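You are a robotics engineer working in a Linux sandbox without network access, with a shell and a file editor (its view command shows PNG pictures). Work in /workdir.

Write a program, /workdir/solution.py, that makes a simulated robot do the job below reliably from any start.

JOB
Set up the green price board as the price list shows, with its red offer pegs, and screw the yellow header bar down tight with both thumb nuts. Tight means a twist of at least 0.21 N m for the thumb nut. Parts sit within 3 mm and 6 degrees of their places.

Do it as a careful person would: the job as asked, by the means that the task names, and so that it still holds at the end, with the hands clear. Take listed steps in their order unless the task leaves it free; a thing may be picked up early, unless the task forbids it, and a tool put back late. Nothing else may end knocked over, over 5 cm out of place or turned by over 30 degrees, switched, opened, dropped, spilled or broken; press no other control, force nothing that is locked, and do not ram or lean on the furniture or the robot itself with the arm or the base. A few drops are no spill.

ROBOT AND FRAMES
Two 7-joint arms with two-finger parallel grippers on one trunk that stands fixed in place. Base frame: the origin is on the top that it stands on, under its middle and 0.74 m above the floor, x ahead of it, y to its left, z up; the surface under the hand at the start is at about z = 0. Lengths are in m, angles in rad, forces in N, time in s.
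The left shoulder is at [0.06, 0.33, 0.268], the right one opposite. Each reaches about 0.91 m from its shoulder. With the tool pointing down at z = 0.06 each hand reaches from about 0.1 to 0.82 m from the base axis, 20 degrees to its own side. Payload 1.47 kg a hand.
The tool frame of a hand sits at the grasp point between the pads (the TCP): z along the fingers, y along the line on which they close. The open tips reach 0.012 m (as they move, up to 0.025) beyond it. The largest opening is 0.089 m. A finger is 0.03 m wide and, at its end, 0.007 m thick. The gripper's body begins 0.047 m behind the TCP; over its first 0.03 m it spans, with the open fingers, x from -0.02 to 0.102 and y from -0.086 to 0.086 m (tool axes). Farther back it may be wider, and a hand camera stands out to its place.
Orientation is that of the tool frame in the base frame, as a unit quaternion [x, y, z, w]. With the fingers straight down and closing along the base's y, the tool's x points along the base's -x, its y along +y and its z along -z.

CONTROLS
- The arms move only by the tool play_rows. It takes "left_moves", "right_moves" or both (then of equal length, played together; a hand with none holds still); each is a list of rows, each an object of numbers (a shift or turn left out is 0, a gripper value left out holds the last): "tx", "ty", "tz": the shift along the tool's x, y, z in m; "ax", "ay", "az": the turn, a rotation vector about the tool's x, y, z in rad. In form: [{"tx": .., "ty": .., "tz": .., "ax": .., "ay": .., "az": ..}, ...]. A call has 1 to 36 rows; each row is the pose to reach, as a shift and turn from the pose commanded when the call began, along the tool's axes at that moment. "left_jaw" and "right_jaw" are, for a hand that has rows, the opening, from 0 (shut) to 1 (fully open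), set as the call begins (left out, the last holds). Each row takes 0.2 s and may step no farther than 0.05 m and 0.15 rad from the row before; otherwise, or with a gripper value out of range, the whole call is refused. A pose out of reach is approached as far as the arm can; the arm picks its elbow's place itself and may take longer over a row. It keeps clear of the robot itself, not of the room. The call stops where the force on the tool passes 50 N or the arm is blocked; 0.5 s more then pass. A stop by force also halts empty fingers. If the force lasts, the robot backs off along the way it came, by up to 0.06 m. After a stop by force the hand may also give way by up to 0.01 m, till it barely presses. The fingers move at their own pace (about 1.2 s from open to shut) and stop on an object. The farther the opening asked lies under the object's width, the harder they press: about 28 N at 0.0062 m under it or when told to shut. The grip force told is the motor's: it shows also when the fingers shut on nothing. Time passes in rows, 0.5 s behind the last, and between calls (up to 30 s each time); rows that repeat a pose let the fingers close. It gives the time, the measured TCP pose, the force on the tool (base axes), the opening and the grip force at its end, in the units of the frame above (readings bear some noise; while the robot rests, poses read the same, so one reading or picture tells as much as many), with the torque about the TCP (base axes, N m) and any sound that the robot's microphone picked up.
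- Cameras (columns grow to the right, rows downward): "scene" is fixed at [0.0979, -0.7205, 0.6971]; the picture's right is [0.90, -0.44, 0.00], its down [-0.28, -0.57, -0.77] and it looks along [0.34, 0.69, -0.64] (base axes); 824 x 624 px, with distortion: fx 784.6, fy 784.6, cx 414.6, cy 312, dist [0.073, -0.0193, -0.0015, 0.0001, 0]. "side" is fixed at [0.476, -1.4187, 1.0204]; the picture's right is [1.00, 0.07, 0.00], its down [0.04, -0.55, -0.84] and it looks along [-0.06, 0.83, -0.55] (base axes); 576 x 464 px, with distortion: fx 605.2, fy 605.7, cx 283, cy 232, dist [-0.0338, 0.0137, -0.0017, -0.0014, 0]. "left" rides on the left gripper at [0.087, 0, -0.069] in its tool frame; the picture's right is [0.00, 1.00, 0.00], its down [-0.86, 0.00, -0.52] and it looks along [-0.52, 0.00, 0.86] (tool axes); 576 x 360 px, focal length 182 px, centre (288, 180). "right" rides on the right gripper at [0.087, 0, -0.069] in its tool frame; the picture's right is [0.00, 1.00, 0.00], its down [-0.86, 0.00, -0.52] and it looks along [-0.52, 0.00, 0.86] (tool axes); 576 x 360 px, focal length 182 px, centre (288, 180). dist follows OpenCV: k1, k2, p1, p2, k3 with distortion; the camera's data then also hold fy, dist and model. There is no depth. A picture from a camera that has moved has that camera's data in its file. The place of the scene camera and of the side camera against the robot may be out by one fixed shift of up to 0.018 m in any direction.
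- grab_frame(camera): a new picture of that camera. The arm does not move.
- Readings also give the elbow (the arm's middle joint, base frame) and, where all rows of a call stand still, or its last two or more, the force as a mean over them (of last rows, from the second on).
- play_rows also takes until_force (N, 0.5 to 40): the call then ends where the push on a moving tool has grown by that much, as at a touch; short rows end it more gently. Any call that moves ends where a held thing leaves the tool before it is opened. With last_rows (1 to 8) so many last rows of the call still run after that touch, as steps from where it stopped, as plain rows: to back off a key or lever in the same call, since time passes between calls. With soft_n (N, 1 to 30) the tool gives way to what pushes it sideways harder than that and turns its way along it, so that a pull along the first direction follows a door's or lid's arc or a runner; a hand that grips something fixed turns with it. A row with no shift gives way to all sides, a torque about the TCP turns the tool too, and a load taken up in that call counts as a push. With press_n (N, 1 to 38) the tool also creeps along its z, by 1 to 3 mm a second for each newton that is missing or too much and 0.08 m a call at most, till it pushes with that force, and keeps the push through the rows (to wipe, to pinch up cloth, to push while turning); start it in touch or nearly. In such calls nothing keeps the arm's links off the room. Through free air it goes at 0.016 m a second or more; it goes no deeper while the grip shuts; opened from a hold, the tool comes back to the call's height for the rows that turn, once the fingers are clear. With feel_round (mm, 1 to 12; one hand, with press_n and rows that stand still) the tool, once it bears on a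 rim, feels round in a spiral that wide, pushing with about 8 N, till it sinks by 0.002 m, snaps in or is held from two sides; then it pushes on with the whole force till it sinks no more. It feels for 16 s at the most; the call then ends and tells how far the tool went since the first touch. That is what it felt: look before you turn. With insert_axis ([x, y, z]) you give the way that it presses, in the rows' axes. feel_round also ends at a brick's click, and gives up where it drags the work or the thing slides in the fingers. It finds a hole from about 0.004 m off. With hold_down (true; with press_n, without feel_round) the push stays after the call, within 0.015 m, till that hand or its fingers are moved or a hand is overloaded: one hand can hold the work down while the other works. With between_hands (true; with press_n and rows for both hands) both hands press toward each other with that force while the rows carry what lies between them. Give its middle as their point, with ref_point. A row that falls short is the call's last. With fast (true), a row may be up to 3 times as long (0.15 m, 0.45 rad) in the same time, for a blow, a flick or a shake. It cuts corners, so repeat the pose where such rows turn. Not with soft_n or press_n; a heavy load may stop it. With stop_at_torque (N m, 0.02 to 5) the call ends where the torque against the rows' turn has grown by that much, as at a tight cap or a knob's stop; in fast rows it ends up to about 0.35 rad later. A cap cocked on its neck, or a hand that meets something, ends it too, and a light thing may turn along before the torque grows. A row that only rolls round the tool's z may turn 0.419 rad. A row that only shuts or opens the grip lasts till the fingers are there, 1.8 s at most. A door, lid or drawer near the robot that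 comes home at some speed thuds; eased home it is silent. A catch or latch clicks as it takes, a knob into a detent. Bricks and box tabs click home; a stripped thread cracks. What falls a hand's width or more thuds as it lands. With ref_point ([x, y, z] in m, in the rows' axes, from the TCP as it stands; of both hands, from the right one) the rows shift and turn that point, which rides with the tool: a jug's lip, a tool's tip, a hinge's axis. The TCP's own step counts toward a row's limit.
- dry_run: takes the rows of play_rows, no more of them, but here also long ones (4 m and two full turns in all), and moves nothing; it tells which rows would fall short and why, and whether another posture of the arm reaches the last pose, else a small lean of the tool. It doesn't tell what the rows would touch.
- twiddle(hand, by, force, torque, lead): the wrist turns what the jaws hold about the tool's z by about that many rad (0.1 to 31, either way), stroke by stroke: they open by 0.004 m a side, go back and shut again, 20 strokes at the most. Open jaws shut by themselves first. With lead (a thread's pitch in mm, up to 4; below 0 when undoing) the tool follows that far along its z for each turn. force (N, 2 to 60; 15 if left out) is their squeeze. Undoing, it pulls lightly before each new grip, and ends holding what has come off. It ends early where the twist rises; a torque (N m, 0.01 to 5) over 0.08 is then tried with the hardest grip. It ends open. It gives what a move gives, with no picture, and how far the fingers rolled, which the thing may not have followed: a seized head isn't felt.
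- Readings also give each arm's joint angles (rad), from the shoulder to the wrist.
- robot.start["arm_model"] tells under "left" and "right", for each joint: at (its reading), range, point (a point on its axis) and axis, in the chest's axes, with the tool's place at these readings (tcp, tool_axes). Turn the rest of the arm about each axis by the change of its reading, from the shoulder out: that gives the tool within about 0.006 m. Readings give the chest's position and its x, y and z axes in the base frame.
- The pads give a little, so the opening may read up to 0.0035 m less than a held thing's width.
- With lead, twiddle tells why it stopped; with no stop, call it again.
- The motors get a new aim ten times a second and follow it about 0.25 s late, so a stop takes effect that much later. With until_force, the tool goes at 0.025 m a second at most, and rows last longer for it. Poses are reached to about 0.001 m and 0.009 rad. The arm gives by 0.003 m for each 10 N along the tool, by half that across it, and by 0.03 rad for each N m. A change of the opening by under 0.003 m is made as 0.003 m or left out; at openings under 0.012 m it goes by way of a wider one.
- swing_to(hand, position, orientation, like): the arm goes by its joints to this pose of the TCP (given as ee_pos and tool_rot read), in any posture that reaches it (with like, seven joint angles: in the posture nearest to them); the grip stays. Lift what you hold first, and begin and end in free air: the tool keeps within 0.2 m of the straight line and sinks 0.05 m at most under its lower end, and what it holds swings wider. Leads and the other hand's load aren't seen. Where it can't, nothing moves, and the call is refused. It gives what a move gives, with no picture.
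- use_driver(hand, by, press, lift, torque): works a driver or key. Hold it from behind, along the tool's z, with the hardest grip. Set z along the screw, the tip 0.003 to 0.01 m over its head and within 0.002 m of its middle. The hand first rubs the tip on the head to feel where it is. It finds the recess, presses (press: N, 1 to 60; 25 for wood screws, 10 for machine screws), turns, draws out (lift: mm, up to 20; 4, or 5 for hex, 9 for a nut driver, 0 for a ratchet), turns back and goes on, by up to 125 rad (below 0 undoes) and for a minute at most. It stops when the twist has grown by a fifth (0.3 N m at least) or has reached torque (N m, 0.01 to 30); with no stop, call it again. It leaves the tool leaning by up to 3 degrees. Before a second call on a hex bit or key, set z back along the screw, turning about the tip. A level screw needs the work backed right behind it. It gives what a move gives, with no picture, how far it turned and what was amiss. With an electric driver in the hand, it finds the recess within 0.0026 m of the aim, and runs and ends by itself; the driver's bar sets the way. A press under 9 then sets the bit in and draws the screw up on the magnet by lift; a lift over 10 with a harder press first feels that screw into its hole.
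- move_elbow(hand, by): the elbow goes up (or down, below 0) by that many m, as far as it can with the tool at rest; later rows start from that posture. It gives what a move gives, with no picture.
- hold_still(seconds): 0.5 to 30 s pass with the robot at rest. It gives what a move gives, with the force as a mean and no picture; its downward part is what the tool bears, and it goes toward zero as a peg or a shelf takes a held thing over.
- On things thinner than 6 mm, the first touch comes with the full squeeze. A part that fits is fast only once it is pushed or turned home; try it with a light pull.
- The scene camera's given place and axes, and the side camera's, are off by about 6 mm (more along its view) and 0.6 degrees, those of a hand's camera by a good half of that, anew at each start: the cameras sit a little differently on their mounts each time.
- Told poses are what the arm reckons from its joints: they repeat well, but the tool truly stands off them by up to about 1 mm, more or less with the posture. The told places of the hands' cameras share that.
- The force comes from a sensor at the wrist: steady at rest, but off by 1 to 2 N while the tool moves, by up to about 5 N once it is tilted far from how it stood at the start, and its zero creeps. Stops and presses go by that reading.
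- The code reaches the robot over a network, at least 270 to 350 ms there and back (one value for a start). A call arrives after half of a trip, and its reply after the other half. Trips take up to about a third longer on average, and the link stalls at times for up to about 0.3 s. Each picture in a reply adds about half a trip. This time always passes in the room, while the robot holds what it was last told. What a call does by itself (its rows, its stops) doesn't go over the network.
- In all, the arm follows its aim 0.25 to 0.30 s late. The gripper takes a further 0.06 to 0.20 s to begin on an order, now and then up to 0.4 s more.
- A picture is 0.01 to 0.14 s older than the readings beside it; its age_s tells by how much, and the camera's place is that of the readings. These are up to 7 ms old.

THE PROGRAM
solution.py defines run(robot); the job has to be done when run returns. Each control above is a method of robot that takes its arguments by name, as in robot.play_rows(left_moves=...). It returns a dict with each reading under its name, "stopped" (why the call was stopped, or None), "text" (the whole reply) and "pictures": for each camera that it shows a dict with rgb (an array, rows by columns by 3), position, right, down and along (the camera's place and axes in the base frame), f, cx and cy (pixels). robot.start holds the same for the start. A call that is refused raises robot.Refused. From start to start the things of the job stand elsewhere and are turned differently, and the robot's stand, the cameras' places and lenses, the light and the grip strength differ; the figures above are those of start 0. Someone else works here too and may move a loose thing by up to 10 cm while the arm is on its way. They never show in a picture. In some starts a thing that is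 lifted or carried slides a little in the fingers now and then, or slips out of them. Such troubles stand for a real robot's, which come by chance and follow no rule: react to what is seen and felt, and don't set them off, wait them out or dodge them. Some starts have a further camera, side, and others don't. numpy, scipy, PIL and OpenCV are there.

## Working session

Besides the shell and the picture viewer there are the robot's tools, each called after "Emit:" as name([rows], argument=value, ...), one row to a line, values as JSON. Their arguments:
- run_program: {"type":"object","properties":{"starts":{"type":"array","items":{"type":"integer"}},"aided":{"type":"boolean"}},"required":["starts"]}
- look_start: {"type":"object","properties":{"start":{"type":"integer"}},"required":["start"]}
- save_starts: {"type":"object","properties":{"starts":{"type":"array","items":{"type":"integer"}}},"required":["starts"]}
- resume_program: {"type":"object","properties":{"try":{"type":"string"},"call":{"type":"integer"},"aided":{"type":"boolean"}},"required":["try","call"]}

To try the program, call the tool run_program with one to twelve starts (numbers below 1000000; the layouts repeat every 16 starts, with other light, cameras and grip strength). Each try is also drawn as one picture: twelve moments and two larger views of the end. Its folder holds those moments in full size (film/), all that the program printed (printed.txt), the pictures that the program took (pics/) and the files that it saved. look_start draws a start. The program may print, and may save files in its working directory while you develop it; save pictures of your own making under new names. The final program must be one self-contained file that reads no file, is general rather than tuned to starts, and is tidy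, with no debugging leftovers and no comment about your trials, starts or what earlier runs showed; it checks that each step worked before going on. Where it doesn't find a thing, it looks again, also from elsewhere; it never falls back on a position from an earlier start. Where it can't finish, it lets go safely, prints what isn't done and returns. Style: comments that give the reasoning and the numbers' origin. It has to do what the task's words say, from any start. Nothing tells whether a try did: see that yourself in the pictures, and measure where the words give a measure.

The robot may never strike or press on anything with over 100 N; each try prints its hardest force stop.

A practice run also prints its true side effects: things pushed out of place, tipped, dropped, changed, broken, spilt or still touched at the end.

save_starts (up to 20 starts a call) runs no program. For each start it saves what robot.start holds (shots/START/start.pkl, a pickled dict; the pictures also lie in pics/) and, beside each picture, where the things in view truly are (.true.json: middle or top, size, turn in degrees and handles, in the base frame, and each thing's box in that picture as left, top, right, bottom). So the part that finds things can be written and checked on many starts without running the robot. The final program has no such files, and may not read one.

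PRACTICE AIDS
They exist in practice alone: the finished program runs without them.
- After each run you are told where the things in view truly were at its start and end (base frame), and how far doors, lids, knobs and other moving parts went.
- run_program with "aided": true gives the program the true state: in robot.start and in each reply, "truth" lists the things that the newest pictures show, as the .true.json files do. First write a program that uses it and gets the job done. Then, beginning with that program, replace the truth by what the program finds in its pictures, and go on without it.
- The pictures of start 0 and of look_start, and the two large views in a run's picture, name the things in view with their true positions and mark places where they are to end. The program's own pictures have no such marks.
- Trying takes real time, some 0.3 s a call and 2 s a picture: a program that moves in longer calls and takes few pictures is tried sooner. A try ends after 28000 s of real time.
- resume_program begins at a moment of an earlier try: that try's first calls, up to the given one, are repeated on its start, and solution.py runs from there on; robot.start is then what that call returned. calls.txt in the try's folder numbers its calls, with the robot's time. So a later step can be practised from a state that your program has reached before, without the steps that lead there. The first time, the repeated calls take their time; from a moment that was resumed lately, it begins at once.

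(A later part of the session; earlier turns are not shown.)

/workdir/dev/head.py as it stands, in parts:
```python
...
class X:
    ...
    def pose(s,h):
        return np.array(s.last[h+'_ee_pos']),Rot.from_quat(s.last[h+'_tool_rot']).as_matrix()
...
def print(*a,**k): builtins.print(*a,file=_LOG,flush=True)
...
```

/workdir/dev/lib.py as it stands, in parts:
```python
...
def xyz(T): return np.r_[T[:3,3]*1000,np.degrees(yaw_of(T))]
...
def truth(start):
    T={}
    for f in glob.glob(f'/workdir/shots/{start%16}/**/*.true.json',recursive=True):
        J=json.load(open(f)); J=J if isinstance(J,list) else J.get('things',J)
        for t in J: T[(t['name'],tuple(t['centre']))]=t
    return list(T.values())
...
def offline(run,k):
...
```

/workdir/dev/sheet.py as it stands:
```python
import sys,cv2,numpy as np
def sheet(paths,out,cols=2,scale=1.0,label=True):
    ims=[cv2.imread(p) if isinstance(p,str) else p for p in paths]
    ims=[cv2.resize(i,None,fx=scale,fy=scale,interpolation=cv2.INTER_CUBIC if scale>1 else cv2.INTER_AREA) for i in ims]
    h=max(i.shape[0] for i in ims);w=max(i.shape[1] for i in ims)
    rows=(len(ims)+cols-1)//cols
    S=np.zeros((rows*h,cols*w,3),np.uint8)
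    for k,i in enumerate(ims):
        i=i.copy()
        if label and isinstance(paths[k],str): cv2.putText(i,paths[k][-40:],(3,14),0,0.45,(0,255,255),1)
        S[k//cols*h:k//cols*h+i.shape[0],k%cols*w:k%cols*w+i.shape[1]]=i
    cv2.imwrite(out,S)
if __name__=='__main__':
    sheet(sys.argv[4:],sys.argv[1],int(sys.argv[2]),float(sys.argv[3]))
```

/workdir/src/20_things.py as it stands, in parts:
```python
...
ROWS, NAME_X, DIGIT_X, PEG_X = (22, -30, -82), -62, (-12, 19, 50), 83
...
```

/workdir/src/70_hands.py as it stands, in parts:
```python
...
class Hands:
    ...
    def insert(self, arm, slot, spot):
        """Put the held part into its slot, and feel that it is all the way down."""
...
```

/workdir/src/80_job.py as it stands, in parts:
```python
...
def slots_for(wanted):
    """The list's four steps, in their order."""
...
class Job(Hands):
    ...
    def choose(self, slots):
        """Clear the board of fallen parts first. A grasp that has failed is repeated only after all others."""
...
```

```bash
cd /workdir; cat src/80_job.py; cat dev/lib.py; cat dev/t_bar.py
```

```text
# --------------------------------------------------------------------------------------
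# The job
# --------------------------------------------------------------------------------------

# A place to fill: spot is the part's pose in the board's frame, entry the height at which its
# foot meets the rim or the stud's tip, slack how far above the spot it may come to rest.
Slot = namedtuple("Slot", "label shape spot entry slack")

# With a slot, target is the part's pose on the board; without, a place on the table to regrip it.
Plan = namedtuple("Plan", "cost arm thing grip slot target")

THREAD = 7.5 * MM  # a nut slides down its stud to this height above the bar before the thread takes


def slots_for(wanted):
    """The list's four steps, in their order."""
    blocks, pegs = [], []
    for label, x, y in wanted:
        shape = PEG if label == "peg" else NUMBER if label.isdigit() else NAME
        slot = Slot(label, shape, flat(x * MM, y * MM, POCKET_FLOOR), BOARD_TOP, 2 * MM)
        (pegs if shape is PEG else blocks).append(slot)
    bar = Slot("bar", BAR, flat(0, STUDS[0][1] * MM, BOARD_TOP), STUD_TOP, 2 * MM)
    nuts = [Slot("nut", NUT, flat(x * MM, y * MM, BOARD_TOP + BAR.size[2] + THREAD), STUD_TOP, 3 * MM)
            for x, y in STUDS]
    return [blocks, pegs, [bar], nuts]


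def cheapest(plans, count):
    return sorted((plan for plan in plans if plan.cost < np.inf), key=lambda plan: plan.cost)[:count]


class Job(Hands):
    def __init__(self, robot):
        super().__init__(robot)
        self.steps = None
        self.troubles = 0
        self.shaken = False     # a trouble has left the active arm where it was
        self.unchecked = False  # the board is due to be looked over
        self.doubts = []        # parts that did not show in their places when it last was
        self.redone = []        # labels of the parts that were taken out again for that
        self.slack_nut = None   # a nut that is on its stud but not yet tight, in the board's frame
        self.searched = []      # where the camera has been
        self.attempt = None     # the arm and the tool pose that are being tried
        self.failures = []      # attempts that did not work out

    # ---- Getting to know the table

    def get_ready(self):
        """Rise above all things, unwind the wrists and clear the view."""
        for arm in self.arms:
            x, y, _ = arm.aim[:3, 3]
            unwind = 0.7 * arm.roll_sense() * np.sign(arm.joints()[6])
            arm.move(tool_pose(x - 0.03, y, 0.35, yaw_of(arm.aim) + unwind))
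            arm.raise_elbow()
            self.park(arm)

    def overview(self, x):
        """Pictures from above the height of the price list, looking to both sides."""
        views = {}
        for arm in self.arms:
            poses = [tool_pose(x, arm.sign * y, 0.31, arm.sign * yaw)
                     for y, yaw in ((0.28, -np.pi / 2), (0, -np.pi / 2), (0.25, np.pi / 2))]
            views[arm] = list(filter(None, (self.look_from(arm, [pose]) for pose in poses)))
        return views

    def calibrate(self, arm):
        """Find how the camera sits on its mount, from pictures taken all round the board.

        Opposite headings tell the camera's shift from the board's place, and standpoints
        18 cm apart tell its turn from the board's.
        """
        views = self.look_round(self.room.board[:3, 3], [arm])
        found = fit_board(views, self.room.board, [sheet_box(self.room.sheet)], (0.004,) * 6)
        log("calibrate", arm.side, len(views), xyz(found.pose), "%.2f" % found.support, found.correction[:3, 3] * 1000, turn_of(found.correction) * 1000)  #DBG
        if len(views) < 3 or found.support < 0.75:
            raise Trouble("the board could not be measured")
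        self.room.board = found.pose
        arm.mount = arm.mount @ found.correction
        return views

    def survey(self):
        """Find the board and the price list, calibrate both cameras, and read the list."""
        room = self.room = Room(self.arms)
        views = self.overview((0.36, 0.30, 0.42)[self.troubles % 3])
        high = sum(views.values(), [])
        board = find_board(high)
        sheet = None if board is None else find_sheet(high, board)
        if sheet is None:
            raise Trouble("the board or the price list was not found")
        room.board, room.sheet = board, sheet
        for view in high:
            room.carve(view)
        for arm in self.arms[::-1]:
            views[arm] += self.calibrate(arm)
            for view in views[arm]:
                view.seat(arm.mount)
        views, sheet = sum(views.values(), []), find_sheet(high, room.board)
        room.sheet = fit_sheet(views, room.sheet if sheet is None else sheet)
        wanted = read_list(views, room.sheet)
        if wanted is None:
            raise Trouble("the price list could not be read")
        for view in views:
            room.note(view)
        log("list", "".join(w[0][0] for w in wanted), xyz(room.sheet), sorted(t.label for t in room.loose), [t.label for t in room.lost])  #DBG
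        self.steps, self.searched, room.lost = slots_for(wanted), [view.eye for view in views], []

    def search(self):
        """Look from one more place, near the board but away from the earlier ones. False if none is left."""
        places, middle = box_corners(np.arange(0.16, 0.75, 0.08), np.arange(-0.56, 0.6, 0.08), [0.2]), self.room.board[:3, 3]
        fresh = length(places[:, None, :2] - np.array(self.searched)[:, :2]).min(1)
        for index in np.argsort(0.25 * length(places - middle) - np.minimum(fresh, 0.16)):
            if fresh[index] > 0.1:
                spot = places[index]
                self.searched.append(spot)
                home = np.arctan2(*(middle - spot)[1::-1])
                view = self.look_from(self.arms_for(spot)[0],
                                      [tool_pose(*spot, home + turn) for turn in (np.pi, 1.6, -1.6, 0)])
                if view is not None:
                    self.room.note(view)
                    log("search", self.active.side, spot * 1000, sorted(t.label for t in self.room.loose))  #DBG
                    return True
        return False

    def hunt(self, lost):
        """Look for a part round the place where it was lost, and then round places farther off."""
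        room = self.room
        room.lost.remove(lost)
        for offset in [np.zeros(3), *circle(0, 0, 0, 0.2, 6)]:
            found, views = lost.carried(frame(offset)), []
            # A weak match, or one far from the middle of the pictures, gets a second round of them.
            for _ in range(2):
                centre = found.middle() * (1, 1, 0)
                views += self.look_round(centre)
                views = sorted(views, key=lambda view: length(view.eye[:2] - centre[:2]))[:8]
                if len(views) > 1:
                    found = find_fallen(views, room, found)
                log("hunt", lost.label, centre * 1000, len(views), "%.2f" % found.score, xyz(found.pose), found.pose[2, :3], room.lookup(room.bare, found.middle()))  #DBG
                # Far from where the part was, and where the table has never been bare, a match is something else.
                near = length(found.middle() - lost.middle()) < 0.15 or not self.on_table(found)
                if not near and not room.lookup(room.bare, found.middle()):
                    found.score = 0.0
                if found.score < 0.3 or found.score > SURE and length(found.middle() - centre) < 0.08:
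                    break
            if found.score > (0.55 if near else 0.65):
                room.loose.append(Thing(found.label, found.shape, found.pose, seen_from=0.2))
            # What fell may have pushed its neighbours aside.
            for view in views[:4]:
                room.note(view)
            if not self.lacks(lost.label):
                return
        raise Trouble(f"the {lost.label} was not found")

    def look_over_board(self, arms):
        """Pictures of the board from all round, and its place anew, even if it has been pushed far."""
        room = self.room
        views = self.look_round(room.board[:3, 3], arms)
        try:
            self.refit_board(views)
        except BoardTrouble:
            rough = find_board(views) if views else None
            if rough is None:
                raise
            room.board = rough @ flat(0, 0, 0, np.pi * (rough[:3, 0] @ room.board[:3, 0] < 0))
            self.refit_board(views)
        return views

    def inspect(self):
        """Check the parts on the board; one that neither camera shows in its place counts as lost."""
        room, doubts = self.room, self.room.mounted
        arms = self.arms_for(room.board[:3, 3])
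        for order in (arms, arms[::-1]):
            views = self.look_over_board(order)
            doubts = [thing for thing in doubts if not in_place(views, room, thing.carried(room.board))]
            if not doubts:
                break
        self.doubts, self.unchecked = doubts, False
        # A pull at what is screwed on would lift the board. And where a part still looks wrong
        # after it has been put in three times, the feel is trusted over the pictures.
        fastened = (BAR, NUT) if self.slack_nut or any(thing.shape is NUT for thing in room.mounted) else ()
        for thing in doubts:
            if thing.shape not in fastened and self.redone.count(thing.label) < 2:
                log("UNMOUNT", thing.label)  #DBG
                self.redone.append(thing.label)
                room.mounted.remove(thing)
                room.lost.append(thing.carried(room.board))

    # ---- Choosing who takes what, and how

    def open_steps(self):
        """For each step that is not yet done, its empty slots."""
        steps = [[slot for slot in step if all(gap(slot.spot, thing.pose)[0] > 0.01 for thing in self.room.mounted)]
                 for step in self.steps or []]
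        return list(filter(None, steps))

    def lacks(self, label):
        """Whether more slots wait for such a part than are known to lie about."""
        return (sum(slot.label == label for step in self.open_steps() for slot in step)
                > sum(thing.label == label for thing in self.room.loose))

    def price(self, arm, pose, width, ignore=None):
        """What speaks against working at a pose: infinite if it is not to be done."""
        room, crowding = self.room.judge(arm, np.array([clear_of(pose), pose]), width + SPARE, ignore=ignore)
        failures = self.times_failed(arm, pose)
        if room < 0 or failures > 3:
            return np.inf
        (angles,), (spare,) = arm.inverse(pose[None])
        return (30 * crowding + 0.004 / (0.002 + room) + 0.3 * abs(angles[6]) + 5 * (spare < 0.06)
                + 3 * (1 + pose[2, 2]) + 0.5 * (arm is not self.active) + 6 * failures)

    def times_failed(self, arm, pose):
        return sum(arm is other and np.less(gap(pose, failed), (0.01, 0.2)).all() for other, failed in self.failures)

    def takes(self, thing, grips, count):
        """The best ways for either arm to pick a part up."""
        return [plan for arm in self.arms for plan in cheapest(
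            (Plan(grip.flaw + self.price(arm, thing.pose @ grip.pose, grip.width, thing), arm, thing, grip, None, None)
             for grip in grips), count)]

    def placing_plans(self, thing, slots):
        """Ways to take a part that is nearly upright straight to a slot."""
        turns = [0.0] if thing.shape in LETTERING else np.arange(12) * np.pi / 6
        slots = [slot for slot in slots if slot.label == thing.label and thing.pose[2, 2] > 0.9]
        for take in self.takes(thing, placing_grips(thing.shape), 2) if slots else []:
            for slot, turn in itertools.product(slots, turns):
                spot = slot.spot @ flat(0, 0, 0, turn)
                pose = spot @ take.grip.pose
                # The camera sits on the tool's x side; from outside it sees most of the board's edges.
                cost = (self.price(take.arm, self.room.board @ pose, take.grip.width, thing)
                        + 0.5 * (1 - pose[:2, 0] @ unit(spot[:2, 3])))
                yield take._replace(cost=take.cost + cost, slot=slot, target=spot)

    def resting_plans(self, take, rest, count):
        """Ways to put a part down on one of the first few free places that have room for it."""
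        rest, outline, found = rolled(take.thing.shape, rest, take.grip.pose), take.thing.shape.points[::8], 0
        for spot in self.room.free_spots():
            targets = [flat(*spot, turn) @ rest for turn in np.arange(8) * np.pi / 4]
            rooms = self.room.room_at(np.array([place(target, outline) for target in targets]) * (1, 1, 0)).min(1)
            for target in itertools.compress(targets, rooms > 0.015):
                pose = off_table(target @ take.grip.pose, take.grip.width)
                cost = self.price(take.arm, pose, take.grip.width, take.thing)
                yield take._replace(cost=take.cost + cost + 0.5 * found + 20 * (1 - rest[2, 2]), target=target)
            found += rooms.max() > 0.015
            if found == count:
                break

    def shifting_plans(self, thing, slots):
        """The best way to move a part to a free place, as upright as one move can get it."""
        def leads_on(plan):
            return cheapest(self.placing_plans(Thing(thing.label, thing.shape, plan.target), slots), 1)

        for rest in sorted(rests(thing.shape), key=lambda pose: -pose[2, 2]):
            takes = cheapest(self.takes(thing, list(shifting_grips(thing, rest, self.room)), 24), 24)
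            plans = (plan for take in takes for plan in cheapest(self.resting_plans(take, rest, 3), 4))
            plans = cheapest(itertools.islice(plans, 20), 20)
            if plans:
                return [next(filter(leads_on, plans), plans[0])]
        return []

    def on_table(self, thing):
        return distance_to(self.room.board_box(), place(thing.pose, thing.shape.points)).min() > 2 * MM

    def choose(self, slots):
        """Clear the board of fallen parts first. A grasp that has failed is repeated only after all others."""
        strays = [thing for thing in self.room.loose if not self.on_table(thing)]
        due = [thing for thing in self.room.loose if any(thing.label == slot.label for slot in slots)]
        found = []
        for things, shift in itertools.product((strays, due), (False, True)):
            plans = self.shifting_plans if shift else self.placing_plans
            for plan in cheapest((plan for thing in things for plan in plans(thing, slots)), 1):
                if not self.times_failed(plan.arm, plan.thing.pose @ plan.grip.pose):
                    return plan
                found.append(plan)
        return next(iter(cheapest(found, 1)), None)

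    # ---- The steps

    def carry_out(self, plan):
        arm, thing, slot, room = plan.arm, plan.thing, plan.slot, self.room
        log("plan", thing.label, arm.side, xyz(thing.pose), "grip", xyz(plan.grip.pose), "%.2f" % plan.grip.pose[2, 2], "to", xyz(plan.target), "%.1f" % plan.cost, "t", arm.reading["clock"], "" if slot else "SHIFT %.1f>%.1f" % (thing.pose[2, 2], plan.target[2, 2]))  #DBG
        self.use(arm)
        before = thing.pose
        self.attempt = arm, before @ plan.grip.pose
        if not self.go(arm, clear_of(before @ plan.grip.pose), plan.grip.width + SPARE):
            raise Trouble(f"there is no way to the {thing.label}")
        # Someone may have moved the part meanwhile; then it takes a new plan.
        room.note(self.look(arm))
        log("  close look", thing in room.loose, xyz(inv(before) @ thing.pose))  #DBG
        if thing not in room.loose or not np.less(gap(before, thing.pose), (0.008, 0.2)).all():
            self.failures.append(self.attempt)
            return
        self.pick(arm, thing, plan.grip)
        self.attempt = arm, (room.board if slot else np.eye(4)) @ plan.target @ plan.grip.pose
        if slot is None:
            if not self.set_down(arm, plan.target):
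                raise Trouble(f"there is no way to put the {thing.label} down")
            return
        self.insert(arm, slot, plan.target)
        if slot.shape is NUT:
            self.slack_nut = Thing(slot.label, NUT, lifted(slot.spot, -THREAD))
        else:
            self.mount(Thing(slot.label, slot.shape, slot.spot))
        self.let_go(arm)

    def mount(self, thing):
        """Count a part as in place. The board is looked over after each step, and after each nut."""
        steps = len(self.open_steps())
        self.room.mounted.append(thing)
        self.unchecked = len(self.open_steps()) < steps or thing.shape is NUT

    def tighten(self):
        nut = self.slack_nut.carried(self.room.board)
        plans = cheapest(self.takes(nut, placing_grips(NUT), 1), 1)
        if not plans:
            raise Trouble("the fingers do not fit round the nut")
        arm, grip = plans[0].arm, plans[0].grip
        self.use(arm)
        self.attempt = arm, nut.pose @ grip.pose
        if not self.go(arm, clear_of(nut.pose @ grip.pose), grip.width + SPARE):
            raise Trouble("there is no way to the nut")
        self.refit_board([self.look(arm)], nut)
        grasp = self.room.board @ self.slack_nut.pose @ grip.pose
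        arm.move(clear_of(grasp))
        if not self.close_on(arm, grasp, grip.width):
            self.slack_nut = None
            self.room.lost.append(nut)
            raise Trouble("the nut is not on its stud")
        self.screw_down(arm)
        self.mount(self.slack_nut)
        self.slack_nut = None
        self.let_go(arm)

    def get_clear(self):
        """Get the active hand into free air and empty, and its arm to rest."""
        arm = self.active
        if arm.held is None and arm.aim[2, 3] < 0.09:
            arm.set_opening(arm.read("opening") + SPARE)
        arm.move(lifted(arm.aim, max(0.0, 0.11 - arm.aim[2, 3])))
        if arm.held is not None:
            take = Plan(0, arm, arm.held, Grip(inv(arm.held.pose), arm.read("opening"), 0), None, None)
            plans = (plan for rest in rests(arm.held.shape) for plan in self.resting_plans(take, rest, 8))
            if not any(self.set_down(arm, plan.target, anyhow=True) for plan in cheapest(plans, 12)):
                held = arm.held.carried(arm.aim)
                self.lower(arm, lifted(arm.aim, -place(held.pose, held.shape.points)[:, 2].min()), 0.05)
                self.room.lost.append(held)
                self.let_go(arm)
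        self.park(arm)

    def fill(self, slots):
        """Bring one part nearer to its slot, or else learn more about one."""
        # A part that has not been found may stand in the way, so the search comes first.
        if any(self.lacks(slot.label) for step in self.open_steps() for slot in step) and self.search():
            return
        room, plan = self.room, self.choose(slots)
        if plan is not None:
            return self.carry_out(plan)
        for slot in slots:
            if self.lacks(slot.label):
                room.lost.append(Thing(slot.label, slot.shape, room.board))
                raise Trouble(f"the {slot.label} stands nowhere on the table")
        thing = next(thing for thing in room.loose if thing.label == slots[0].label)
        room.loose.remove(thing)
        room.lost.append(thing)
        raise Trouble(f"the {thing.label} cannot be taken as it seems to lie")

    def advance(self):
        """Do the next thing that is due; False when nothing is left."""
        room, self.attempt = self.room, None
        if self.shaken and self.active is not None:
            self.get_clear()
        self.shaken = False
        room.lost = [thing for thing in room.lost if self.lacks(thing.label)]
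        if self.steps is None:
            self.survey()
        elif room.lost:
            self.hunt(room.lost[-1])
        elif self.unchecked:
            self.inspect()
        elif self.slack_nut is not None:
            self.tighten()
        elif self.open_steps():
            self.fill(self.open_steps()[0])
        else:
            return False
        return True

    def dare(self, action):
        """What an action returns; or True, with the consequences noted, if it runs into trouble."""
        try:
            return action()
        except Trouble as trouble:
            print(f"Trouble: {trouble}.")
            log("TROUBLE", type(trouble).__name__, trouble, self.active and xyz(self.active.measured()))  #DBG
            self.troubles, self.shaken = self.troubles + 1, True
            self.unchecked |= isinstance(trouble, BoardTrouble)
            if isinstance(trouble, Slipped):
                self.room.lost.append(trouble.thing)
            elif self.attempt is not None:
                self.failures += [self.attempt] * (2 if isinstance(trouble, Blocked) else 1)
            return True

    def do(self):
        """Work until the job is done or has met too many troubles, and leave both hands clear."""
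        self.dare(self.get_ready)
        # The 17 parts take about 30 rounds if all goes well.
        for _ in range(150):
            if self.troubles > 15 or not self.dare(self.advance):
                break
        for _ in range(3):
            if self.active is not None:
                self.dare(self.get_clear)
        if self.steps is None:
            print("Not done: nothing is set up.")
        elif self.open_steps():
            print("Not done:", ", ".join(slot.label for step in self.open_steps() for slot in step))
        elif self.doubts or self.unchecked:
            print("Put in, but not seen in place:", ", ".join(thing.label for thing in self.doubts) or "the last part")
        else:
            print("The board is set up and both nuts are tight.")


def run(robot):
    Job(robot).do()
import sys,glob,pickle,time,json; sys.path.insert(0,'/workdir/dev')
from sheet import sheet as contact
DEBUG=False
def log(*a): print(*a)
def keep(*a): pass
exec(compile(''.join(open(f).read() for f in sorted(glob.glob('/workdir/src/[0-8]*.py'))),'sol','exec'))
np.set_printoptions(suppress=True,linewidth=200,precision=2)
def load(run):
    P=pickle.load(open(f'/workdir/runs/{run}/pics.pkl','rb')); vs=[]; T={}
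    for p in P:
        if p['cam'] not in('left','right'): continue
        if 'tool' not in p:
            r=p['read'];h=p['cam']; p['tool']=frame(r[h+'_ee_pos'],Rotation.from_quat(r[h+'_tool_rot']).as_rotvec()); p['opening']=r[h+'_opening']
        v=View(p,p['tool'],p['opening'],inv(p['tool'])@from_axes(p['position'],[p['right'],p['down'],p['along']])); v.correct=lambda C,v=v,m=inv(v.tool)@v.camera:v.seat(m@C); v.side=p['cam']; v.tag=p['tag']; vs.append(v)
        for t in p.get('truth') or []: T[(t['name'],tuple(t['centre']))]=t
    return vs,list(T.values())
def xyz(T): return np.r_[T[:3,3]*1000,np.degrees(yaw_of(T))]
def draw(v,items=(),scale=2,crop=None,mask=False):
    im=cv2.cvtColor(np.clip(v.rgb,0,255).astype(np.uint8),cv2.COLOR_RGB2BGR)
    if mask: im[cv2.morphologyEx(v.hand,cv2.MORPH_GRADIENT,np.ones((2,2),np.uint8))>0]=(0,255,0)
    im=cv2.resize(im,None,fx=scale,fy=scale,interpolation=cv2.INTER_CUBIC)
    for sh,T,*lab in items:
        P=place(T,sh.points[sh.showing(place(inv(T),v.eye))]); uv=((v.project(P)+.5)*scale-.5)
        for u in uv: cv2.circle(im,tuple((u*16).astype(int)),12,(255,0,255),-1,cv2.LINE_AA,4)
        if lab: cv2.putText(im,lab[0],tuple(uv.min(0).astype(int)),0,0.5,(0,255,255),1)
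    if crop is not None:
        c=((v.project(crop[0])+.5)*scale).astype(int); r=crop[1]; im=cv2.copyMakeBorder(im,r,r,r,r,0)[max(c[1],0):c[1]+2*r,max(c[0],0):c[0]+2*r]
    return im
def setup(run,verbose=False):
    import os
    vs,T=load(run); hi=[v for v in vs if v.tag=='high']; t=time.time(); cf=f'/workdir/runs/{run}/setup.pkl'
    if os.path.exists(cf) and not verbose:
        C,sh,B=pickle.load(open(cf,'rb'))
        for v in vs: v.correct(C[v.side])
        return vs,T,sh,B
    B=find_board(hi); t1=time.time(); sh=find_sheet(hi,B); t2=time.time(); C={}
    if verbose: print(run,'sheet',xyz(sh),'board',xyz(B),[(t['centre'],t['yaw']) for t in T if 'board' in t['name']],'%.1f %.1f'%(t1-t,t2-t1))
    for h in('left','right'):
        f=fit_board([v for v in vs if v.side==h and v.tag in('board','side')],B,[sheet_box(sh)],(0.002,)*3+(0.002,)*3); C[h]=f.correction
        for v in vs:
            if v.side==h: v.correct(f.correction)
        if verbose: print('  ',h,xyz(f.pose),'%.2f'%f.support,f.count,f.correction[:3,3]*1000,turn_of(f.correction)*1000)
    g=fit(hi,[v.open_pixels() for v in hi],SHEET,sh,(.01,.01,.01,.02,.05,.05),(4,4,3,2,1.2))
    if verbose: print('   sheet',xyz(g.pose),np.degrees(np.arccos(g.pose[2,2])),'%.2f'%g.support,g.count,'%.1f'%(time.time()-t2))
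    pickle.dump((C,g.pose,f.pose),open(cf,'wb'))
    return vs,T,g.pose,f.pose
RUNS=['017_start0','017_start1','017_start3','017_start10']
def truth(start):
    T={}
    for f in glob.glob(f'/workdir/shots/{start%16}/**/*.true.json',recursive=True):
        J=json.load(open(f)); J=J if isinstance(J,list) else J.get('things',J)
        for t in J: T[(t['name'],tuple(t['centre']))]=t
    return list(T.values())
def scatter(x,y,c,xr,yr,title='',size=(340,300)):
    im=np.full((size[1],size[0],3),255,np.uint8); f=lambda a,b:(int(30+(a-xr[0])/(xr[1]-xr[0])*(size[0]-40)),int(size[1]-20-(b-yr[0])/(yr[1]-yr[0])*(size[1]-35)))
    for a in np.linspace(*xr,6): cv2.line(im,f(a,yr[0]),f(a,yr[1]),(220,)*3); cv2.putText(im,'%.2g'%a,(f(a,yr[0])[0]-8,size[1]-5),0,.35,0)
    for b in np.linspace(*yr,6): cv2.line(im,f(xr[0],b),f(xr[1],b),(220,)*3); cv2.putText(im,'%.2g'%b,(2,f(xr[0],b)[1]+3),0,.35,0)
    for a,b,k in zip(x,y,c): cv2.circle(im,f(a,b),2,{'g':(0,160,0),'r':(0,0,255),'b':(255,80,0)}[k],-1)
    cv2.putText(im,title,(40,11),0,.45,0); return im
def shape_of(l): return {'peg':PEG,'nut':NUT,'bar':BAR}.get(l) or (NUMBER if l.isdigit() else NAME)
_C={}
def pic(run,k):
    if run not in _C: _C[run]=pickle.load(open(glob.glob(f'/workdir/runs/{run}*/pics.pkl')[0],'rb'))
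    if k is None: return len(_C[run])
    p=_C[run][k]; v=View(p,p['tool'],p['opening'],p['mount'] if 'mount' in p else inv(p['tool'])@from_axes(p['position'],[p['right'],p['down'],p['along']])@p['correction']); v.p=p; return v
class FakeRobot:
    Refused=RuntimeError
    def __init__(s,start): s.start=pickle.load(open(f'/workdir/shots/{start%16}/start.pkl','rb'))
def set_joints(arm,q):
    T=arm.forward(np.array([q]))[0][0]; arm.reading=dict(arm.reading); arm.aim=T
    arm.reading.update({arm.side+'_joint angles':list(q),arm.side+'_ee_pos':T[:3,3],arm.side+'_tool_rot':Rotation.from_matrix(T[:3,:3]).as_quat()})
def offline(run,k):
    J=Job(FakeRobot(int(glob.glob(f'/workdir/runs/{run}*')[0].split('start')[1]))); R=J.room; p=pic(run,k).p
    R.board,R.sheet=p['board'],p['sheet']; last={}
    for i in range(k+1): last[pic(run,i).p['cam']]=pic(run,i).p.get('mount')
    for i in range(k+1):
        v=pic(run,i)
        if last[v.p['cam']] is not None: v.seat(last[v.p['cam']])
        R.carve(v)
    R.loose=[Thing(l,shape_of(l),T,2,.2) for l,T in p['loose']]; R.mounted=[Thing(l,shape_of(l),T) for l,T in p['mounted']]
    for a in J.arms: set_joints(a,a.inverse(tool_pose(0.23,a.sign*0.5,0.35,-a.sign*np.pi/4)[None])[0][0]); a.resting=a.joints()
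    return J
import sys; sys.path.insert(0,"/workdir/dev")
from lib import *
J=offline('027_start50',64); R=J.room
W=[('pine',NAME_X,22)]; J.steps=slots_for([]); slots=J.steps[2]
R.loose=[t for t in R.loose if t.label in('nut','6','8')]
def show(P,thing):
    t=time.time(); R.loose.append(thing); p=J.choose(slots); R.loose.remove(thing)
    print(xyz(thing.pose).round(0),'->',p and (p.arm.side,xyz(p.grip.pose).round(0),'%.2f'%p.grip.pose[2,2],'cost %.1f'%p.cost,bool(p.slot)),'%.1fs'%(time.time()-t),flush=True)
for x,y,w in [(617,-277,-8),(608.8,-222.3,-13),(630,-215,0),(630,-230,0),(630,-245,0),(600,-225,-15),(560,-260,-60),(505,-200,-90),(508,-100,-90),(680,-300,-90),(640,-250,-25)]:
    show(None,Thing('bar',BAR,flat(x/1e3,y/1e3,0,np.radians(w)),2,.2))
# the peg that fell into its hole
J=offline('027_start51',58); vs=[pic('027_start51',k) for k in range(55,59)]
lost=Thing('peg',PEG,flat(.192,-.0776,.02)); f=find_fallen(vs,J.room,lost); print(f.score,xyz(f.pose),f.pose[2,:3])
```

```bash
cd /workdir; tail -8 /tmp/bash_jobs.1000/73a300f5fa46/stdout; tail -8 /tmp/a.txt; cat /tmp/bash_jobs.1000/73a300f5fa46/rc; cat > dev/t_cases.py <<'EOF'
import sys; sys.path.insert(0,"/workdir/dev")
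from lib import *
def show(J,slots,name):
    t=time.time(); p=J.choose(slots)
    print(name,'->',p and (p.thing.label,xyz(p.thing.pose).round(0),p.arm.side,xyz(p.grip.pose).round(0),'%.2f'%p.grip.pose[2,2],'cost %.1f'%p.cost,bool(p.slot),xyz(p.target).round(0)),'%.1fs'%(time.time()-t),flush=True)
    return p
J=offline('029_start57',66); J.steps=slots_for([]); print([(t.label,xyz(t.pose).round(0)) for t in J.room.loose], xyz(J.room.sheet))
show(J,J.steps[2],'layout 9 bar')
J=offline('029_start59',49); J.steps=slots_for([('2',DIGIT_X[1],ROWS[0])]); print([(t.label,xyz(t.pose).round(0)) for t in J.room.loose])
show(J,J.steps[0],'layout 11 2')
EOF
python dev/t_cases.py
```

```text
        return np.median(view.sample(view.tint, points), 0) if len(points) > 30 else np.full(2, 99.0)

029_start60 missing {'bar': 1} extra {} [] 105s
029_start61 missing {'nut': 1} extra {} [] 88s
029_start62 missing {} extra {} [] 75s
029_start63 missing {} extra {} [] 74s
027_start52 missing {} extra {} [] 102s
027_start53 missing {} extra {} [] 81s
029_start56 missing {} extra {'1': 1} [('1', [410.0, 227.0, 0.0, 89.0], np.float64(1.46), np.float64(0.3))] 112s
029_start57 missing {} extra {} [] 115s
029_start58 missing {} extra {} [] 87s
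029_start59 missing {} extra {} [] 106s
027_start48 missing {'nut': 1} extra {} [] 75s
[('6', array([333., 343.,   0., -93.])), ('8', array([404., 406.,   0., -91.])), ('bar', array([501.,  69.,   0.,  91.])), ('nut', array([ 233., -233.,   -0.,   -0.])), ('nut', array([ 436., -122.,    0.,    0.]))] [530.16 119.37   0.8  -89.88]
layout 9 bar -> ('bar', array([501.,  69.,   0.,  91.]), 'right', array([ 90.,   3.,  31., 180.]), '-0.99', 'cost 19.6', False, array([236., -46.,   0.,  -0.])) 18.7s
[('6', array([282., 342.,   0., -94.])), ('8', array([355., 406.,   0., -91.])), ('2', array([ 153.,  367.,    0., -109.])), ('peg', array([ 496., -108.,   -0.,    0.])), ('nut', array([ 121., -119.,    0.,    0.])), ('peg', array([ 110., -189.,    0.,   -0.])), ('nut', array([ 276., -181.,   -0.,    0.])), ('bar', array([ 549., -181.,   -0., -176.]))]
layout 11 2 -> ('2', array([ 153.,  367.,    0., -109.]), 'left', array([  0.,  24.,  34., -90.]), '-0.87', 'cost 6.6', False, array([ 332.,  -34.,    0., -135.])) 8.1scat: /tmp/bash_jobs.1000/73a300f5fa46/rc: No such file or directory
```

```bash
cd /workdir; kill -- -$(cat /tmp/bash_jobs.1000/73a300f5fa46/pid); grep -n "^list\|410\.\|search" runs/029_start56/log.txt | head -20; python - <<'EOF'
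import sys; sys.path.insert(0,"/workdir/dev")
from lib import *
for t in truth(56): print(t['name'],np.array(t['centre'])*1000,t.get('yaw'))
EOF
cat dev/t_survey.py; cat src/40_find.py
```

```text
3:list p120ps175d349p [476.0, 0.6, 1.2, -89.6] ['0', '1', '1', '1', '2', '3', '4', '5', '6', '7', '8', '9', 'bar', 'nut', 'nut', 'peg', 'peg', 'pine', 'softener'] []
17:#20  confirm 1 0.51 128 [410.0, 226.6, 0.0, 89.2]
29:plan 1 left [410.0, 226.6, 0.0, 89.2] grip [0.0, 0.0, 35.0, -0.0] -1.00 to [-12.0, 22.0, 11.0, -0.0] 3.0 t 313.9 
30:#24  confirm 1 0.28 99 [410.0, 226.6, 0.0, 89.2]
80:#39search right [ 240. -240.  200.] ['6', '8', 'bar', 'nut', 'nut', 'peg', 'peg']
81:#40search right [ 560. -320.  200.] ['6', '8', 'bar', 'nut', 'nut', 'peg', 'peg']
82:#41search right [ 160. -480.  200.] ['6', '8', 'bar', 'nut', 'nut', 'peg', 'peg']
83:#42search left [480. 320. 200.] ['6', '8', 'bar', 'nut', 'nut', 'peg', 'peg']
84:#43search left [560. 560. 200.] ['6', '8', 'bar', 'nut', 'nut', 'peg', 'peg']
208:#85#86#87#88hunt 1 [410.  226.6   0. ] 4 0.70 [275.6, 7.0, 23.5, 179.4] [ 0.1 -0.9  0.5]
price board [286.  22.  23.] 5.0
pine name block [ 304. -154.   16.] -95.0
number one block [349. 234.  16.] -80.0
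number two block [314. 354.  16.] -58.0
number zero block [404. 174.  16.] -98.0
offer peg [ 68. -82.  12.] -153.0
softener name block [437. -63.  16.] -84.0
number one block [296. 199.  16.] -88.0
number seven block [130.  45.  16.] -101.0
number five block [408. 262.  16.] -100.0
drink mix name block [ 218. -165.   16.] -56.0
number three block [220. 185.  16.] -73.0
number four block [354. 180.  16.] -94.0
number nine block [136. 131.  16.] -73.0
offer peg [ 353. -217.   12.] -98.0
header bar [ 432. -242.    6.] -84.0
import sys; sys.path.insert(0,'/workdir/dev')
import lib
from lib import *
import os
from collections import Counter
WANT=Counter(['0','1','1','2','3','4','5','6','7','8','9','bar','drink mix','nut','nut','peg','peg','pine','softener'])
for run in sys.argv[1:]:
    txt=open(glob.glob(f'/workdir/runs/{run}*/log.txt')[0]).read(); n=txt[:txt.index('\nlist ')].count('#')
    last={}
    for i in range(pic(run,None)): last[pic(run,i).p['cam']]=pic(run,i).p['mount']
    J=offline(run,n); R=J.room; R.loose=[]; t=time.time(); lib.log=lambda *a:None
    vs=[pic(run,k) for k in range(n)]; vs=[v for v in vs if v.p['cam']=='left']+[v for v in vs if v.p['cam']=='right']
    for v in vs: v.seat(last[v.p['cam']]); R.note(v)
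    T=truth(int(run.split('start')[1])); C=Counter(t.label for t in R.loose)
    odd=[(t.label,xyz(t.pose).round().tolist(),round(t.score,2),round(t.seen_from,2)) for t in R.loose if t.label not in('6','8','nut') and min(length(t.middle()[:2]-u['centre'][:2]) for u in T)>0.004]
    print(run,'missing',dict(WANT-C),'extra',dict(C-WANT),odd,'%.0fs'%(time.time()-t),flush=True)
    lib._C.clear()

PRINT_CELL = 1.25 * MM


class Lettering:
    """The prints that one shape can bear, on the face whose pose in the shape's frame is given."""

    def __init__(self, face, columns, rows, labels, least, stray=4):
        self.face, self.window, self.labels, self.least = face, (rows, columns), list(labels) * 2, least
        self.stray = stray  # by how many cells the darkest spot may lie off the print's middle
        inks = {}
        for names, text in PRINTS.items():
            lines = [row.split("|")[1:-1] for row in text.strip().split("\n")]
            for name, art in zip(names, zip(*lines)):
                inks[name] = np.float32([[" .+#".index(mark) for mark in row] for row in art])
        papers = []
        # Each print is kept sharp and blurred; else a far 9 or 0 would look most like an 8.
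        for blur, label in itertools.product((0.8, 1.6), labels):
            margins = [((size - part) // 2,) * 2 for size, part in zip(self.window, inks[label].shape)]
            papers.append(-cv2.GaussianBlur(np.pad(inks[label], margins), (0, 0), blur))
        papers = np.reshape(papers, (len(papers), -1))
        self.papers = unit(papers - papers.mean(1, keepdims=True))

    def compare(self, view, mask, face, slack=1, scale=1.0):
        """The best matching print within slack cells of a face: correlation, label and shift."""
        rows, columns = (np.arange(size + 2 * slack) - (size - 1) / 2 - slack for size in self.window)
        cell = PRINT_CELL * scale
        uv = view.project(place(face, grid(-rows, columns, [0.0])[:, :, 0][..., [1, 0, 2]] * cell))
        patch, seen = pixels(view.smooth(cell, face[:3, 3]), uv), pixels(mask, uv, 0) > 0
        if seen[slack:-slack, slack:-slack].mean() < 0.7 or unit(view.eye - face[:3, 3]) @ face[:3, 2] < 0.3:
            return 0.0, None, np.zeros(3)
        patch = (patch - np.median(patch[seen])) * seen
        windows = np.lib.stride_tricks.sliding_window_view(patch, self.window).reshape(-1, self.papers.shape[1])
        spreads = np.einsum("ij,ij->i", windows, windows) - windows.sum(1) ** 2 / windows.shape[1]
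        scores = windows @ self.papers.T / np.sqrt(np.maximum(spreads, 1))[:, None]
        best, label = np.unravel_index(scores.argmax(), scores.shape)
        down, right = np.array(divmod(best, 2 * slack + 1)) - slack
        return scores.max(), self.labels[label], np.array([right, -down, 0]) * cell


# The fraction is the least correlation that counts: between those of true and of chance matches.
LETTERING = {NUMBER: Lettering(SLOPE, 18, 24, "0123456789", 0.88),
             NAME: Lettering(SLOPE, 42, 24, ("pine", "softener", "drink mix"), 0.78, stray=13),
             BAR: Lettering(frame((0, 0, 12 * MM)), 96, 20, ["bar"], 0.78)}


def freedom_of(shape):
    """How an upright part may move in a fit: a round one has no heading."""
    return ON_TABLE if shape in LETTERING else ON_TABLE[:5] + FIXED[5:]


def guess_block(view, mask, shape, point):
    """Turn a block about a spot of print until its face matches: correlation and pose."""
    lettering, pose = LETTERING[shape], flat(*point[:2])
    for yaws, slack in ((np.radians(np.arange(0, 360, 15)), lettering.stray), (np.radians([-8, -4, 0, 4, 8]), 1)):
        trials = [pose @ flat(0, 0, 0, yaw) for yaw in yaws]
        matches = [lettering.compare(view, mask, trial @ SLOPE, slack) for trial in trials]
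        best = np.argmax([match[0] for match in matches])
        score, _, shift = matches[best]
        pose = trials[best] @ frame(shift)
    return score, pose


def hue_contrast(view, mask, shape, pose):
    """For a peg or a nut: the redness or yellowness of its top, and how much less lies round it."""
    hue, radius = view.red if shape is PEG else view.yellow, shape.size[0] / 2 / MM
    top = place(pose, circle(0, 0, shape.size[2] / MM, radius - 3.5) * MM)
    middle = view.project(top).mean(0)
    outline = view.project(place(pose, shape.points[shape.showing(place(inv(pose), view.eye), True)]))
    around = middle + (outline - middle) * 1.15 + 2 * unit(outline - middle)
    if view.sample(mask, top, 0).mean() < 0.7:
        return 0.0, 0.0
    # Glare may bleach the top, but then not the side.
    inside = max(np.median(view.sample(hue, top)), np.percentile(pixels(hue, middle + (outline - middle) * 0.8), 70))
    return inside, inside - np.percentile(pixels(hue, around), 65)


def examine(view, mask, shape, pose):
    """Fit a shape near a pose and see what it is. None if it is not there."""
    if shape in LETTERING:
        found = fit([view], [mask], shape, pose, freedom_of(shape), (3, 2, 1.2))
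        match, label, _ = LETTERING[shape].compare(view, mask, found.pose @ LETTERING[shape].face)
        good = match > LETTERING[shape].least and match + found.support > 1.45
    else:
        found = fit([view], [mask], shape, pose, freedom_of(shape), (5, 3, 2, 1.2))
        label = "peg" if shape is PEG else "nut"
        inside, match = hue_contrast(view, mask, shape, found.pose)
        good = inside > 0.3 and match > 0.15 and found.support > 0.65 and match + found.support > 1.08
    if DEBUG: DEBUG(view, shape, label, found, match, good)  #DBG
    if good:
        return Thing(label, shape, found.pose, match + found.support, length(view.eye - found.pose[:3, 3]))


def spots(view, mask):
    """Where a picture has print, red discs and holes in yellow, seen as from above."""
    cell = 1.5 * MM
    points = grid(*[view.eye[k] + np.arange(-0.33, 0.33, cell) for k in (0, 1)], [0.02])[:, :, 0]
    usable = view.sample(mask, points, 0) * (length(points - view.eye) < min(0.45, 2 * view.eye[2]))
    grey, red, yellow = (view.sample(image, points) for image in (view.grey, view.red, view.yellow))

    def peaks(image, least, height):
        rays = points[(image == ndimage.maximum_filter(image, 13)) & (image * usable > least)] - view.eye
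        return view.eye + rays * (height - view.eye[2]) / rays[:, 2:]

    paper = cv2.morphologyEx(grey, cv2.MORPH_CLOSE, np.ones((6, 6), np.uint8))
    ink = np.clip((paper - grey) / (paper + 20) - 0.1, 0, 1) * usable
    ring = np.uint8(np.abs(length(grid(*[np.arange(-7, 8) * cell] * 2)) - 8.5 * MM) < 1.2 * MM)
    holes = ((1 - cv2.GaussianBlur(grey, (0, 0), 1.2) / (cv2.erode(grey, ring) + 1))
             * (cv2.erode(yellow, ring) > 0.2))
    return (peaks(cv2.GaussianBlur(ink, (0, 0), 4.5), 0.015, 26 * MM),
            peaks(cv2.GaussianBlur(red, (0, 0), 4), 0.3, 18 * MM), peaks(holes, 0.12, 14 * MM))


def find_parts(view, known, blockers, board):
    """The parts that stand on the table in a picture; known ones are looked for where they were."""
    mask = view.open_pixels(blockers)
    prints, reds, holes = spots(view, mask * view.open_pixels([board]))
    guesses = [(thing.shape, thing.pose) for thing in known]
    for point in prints:
        for shape in (NUMBER, NAME):
            score, pose = guess_block(view, mask, shape, point)
            guesses += [(shape, pose)] * int(score > LETTERING[shape].least - 0.12)
    guesses += [(PEG, flat(*point[:2])) for point in reds] + [(NUT, flat(*point[:2])) for point in holes]
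    guesses += [(BAR, flat(*(a + b)[:2] / 2, 0, np.arctan2(*(b - a)[1::-1])))
                for a, b in itertools.permutations(holes, 2) if abs(length(b - a) - 0.16) < 0.008]
    things = []
    found = filter(None, (examine(view, mask, shape, pose) for shape, pose in guesses))
    for thing in sorted(found, key=lambda each: -each.score):
        if not any(thing.overlaps(other) for other in things):
            things.append(thing)
    return things


def read_list(views, sheet):
    """What the list shows: (label, x, y in mm on the board) for each block and peg; None if unclear."""
    masks, wanted = [view.open_pixels() for view in views], []
    for list_y, y in zip(LIST_ROWS, ROWS):
        for shape, list_x, x in zip((NAME, NUMBER, NUMBER, NUMBER), (LIST_NAME_X,) + LIST_DIGIT_X, (NAME_X,) + DIGIT_X):
            # A tile is 41.5 mm high and a block's face 32.3 mm, and the print is scaled alike.
            face = sheet @ frame((list_x * MM, list_y * MM, 0))
            score, label, _ = max((LETTERING[shape].compare(view, mask, face, 2, 41.5 / 32.3)
                                   for view, mask in zip(views, masks)), key=lambda match: match[0])
            if score < 0.6:
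                return None
            wanted.append((label, x, y))
        dot = place(sheet, circle(LIST_PEG_X, list_y, 0, 6) * MM)
        reds = [np.median(view.sample(view.red, dot)) for view, mask in zip(views, masks)
                if view.sample(mask, dot, 0).all()]
        if not reds:
            return None
        wanted += [("peg", PEG_X, y)] * int(np.median(reds) > 0.25)
    return wanted
```

```bash
cd /workdir; python dev/build.py exp/budget.py; cat exp/budget.py; cat dev/tail.py; cat dev/build.py
```

```text
2151 lines
BUDGET = 3400


import pickle as _pickle, time as _time, traceback as _tb
np.set_printoptions(suppress=True, linewidth=200, precision=1)
DEBUG = None
_LOG = open('log.txt', 'w'); _PICS = []
def log(*a): print(*a, file=_LOG, flush=True)
def xyz(T): return str(np.r_[T[:3, 3] * 1000, np.degrees(yaw_of(T))].round(1).tolist())
def keep(job, arm, view):
    _PICS.append(dict(cam=arm.side, tool=view.tool, opening=view.opening, mount=arm.mount, board=job.room.board, sheet=job.room.sheet,
                      held=arm.held and (arm.held.label, arm.held.pose), tag='', mounted=[(t.label, t.pose) for t in job.room.mounted], loose=[(t.label, t.pose) for t in job.room.loose], rgb=view.rgb.astype(np.uint8), f=view.focal, cx=view.centre[0]+.5, cy=view.centre[1]+.5))
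    _LOG.write('#%d' % (len(_PICS) - 1))
_run = run
class _Over(BaseException): pass
class _Guard:
    """Dev only: a hard budget of real time, and optional injected slips."""
    def __init__(s, robot): s._r, s._t = robot, _time.time()
    def __getattr__(s, n):
        f = getattr(s._r, n)
        if n in ('play_rows', 'grab_frame', 'dry_run'):
            if _time.time() - s._t > globals().get('BUDGET', 2100): raise _Over('budget')
            if n == 'play_rows' and 'inject' in globals(): return lambda **k: inject(s._r, k)
        return f
def run(robot):
    t = _time.time()
    try: _run(_Guard(robot))
    except _Over: log('OVER BUDGET'); print('OVER BUDGET')
    except Exception: log(_tb.format_exc()); print('EXC', _tb.format_exc()[-300:])
    finally:
        log('real %.0f cpu %.0f' % (_time.time() - t, _time.process_time())); _pickle.dump(_PICS, open('pics.pkl', 'wb'))
import glob,sys
s=''.join(open(f).read() for f in sorted(glob.glob('/workdir/src/*.py')))
if 'final' in sys.argv: s=''.join(l for l in s.splitlines(True) if '#DBG' not in l)
else:
    for a in sys.argv[1:]: s+='\n\n'+open(a).read()
    s+=open('/workdir/dev/tail.py').read()
open('/workdir/solution.py','w').write(s); compile(s,'solution.py','exec'); print(len(s.splitlines()),'lines')
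```

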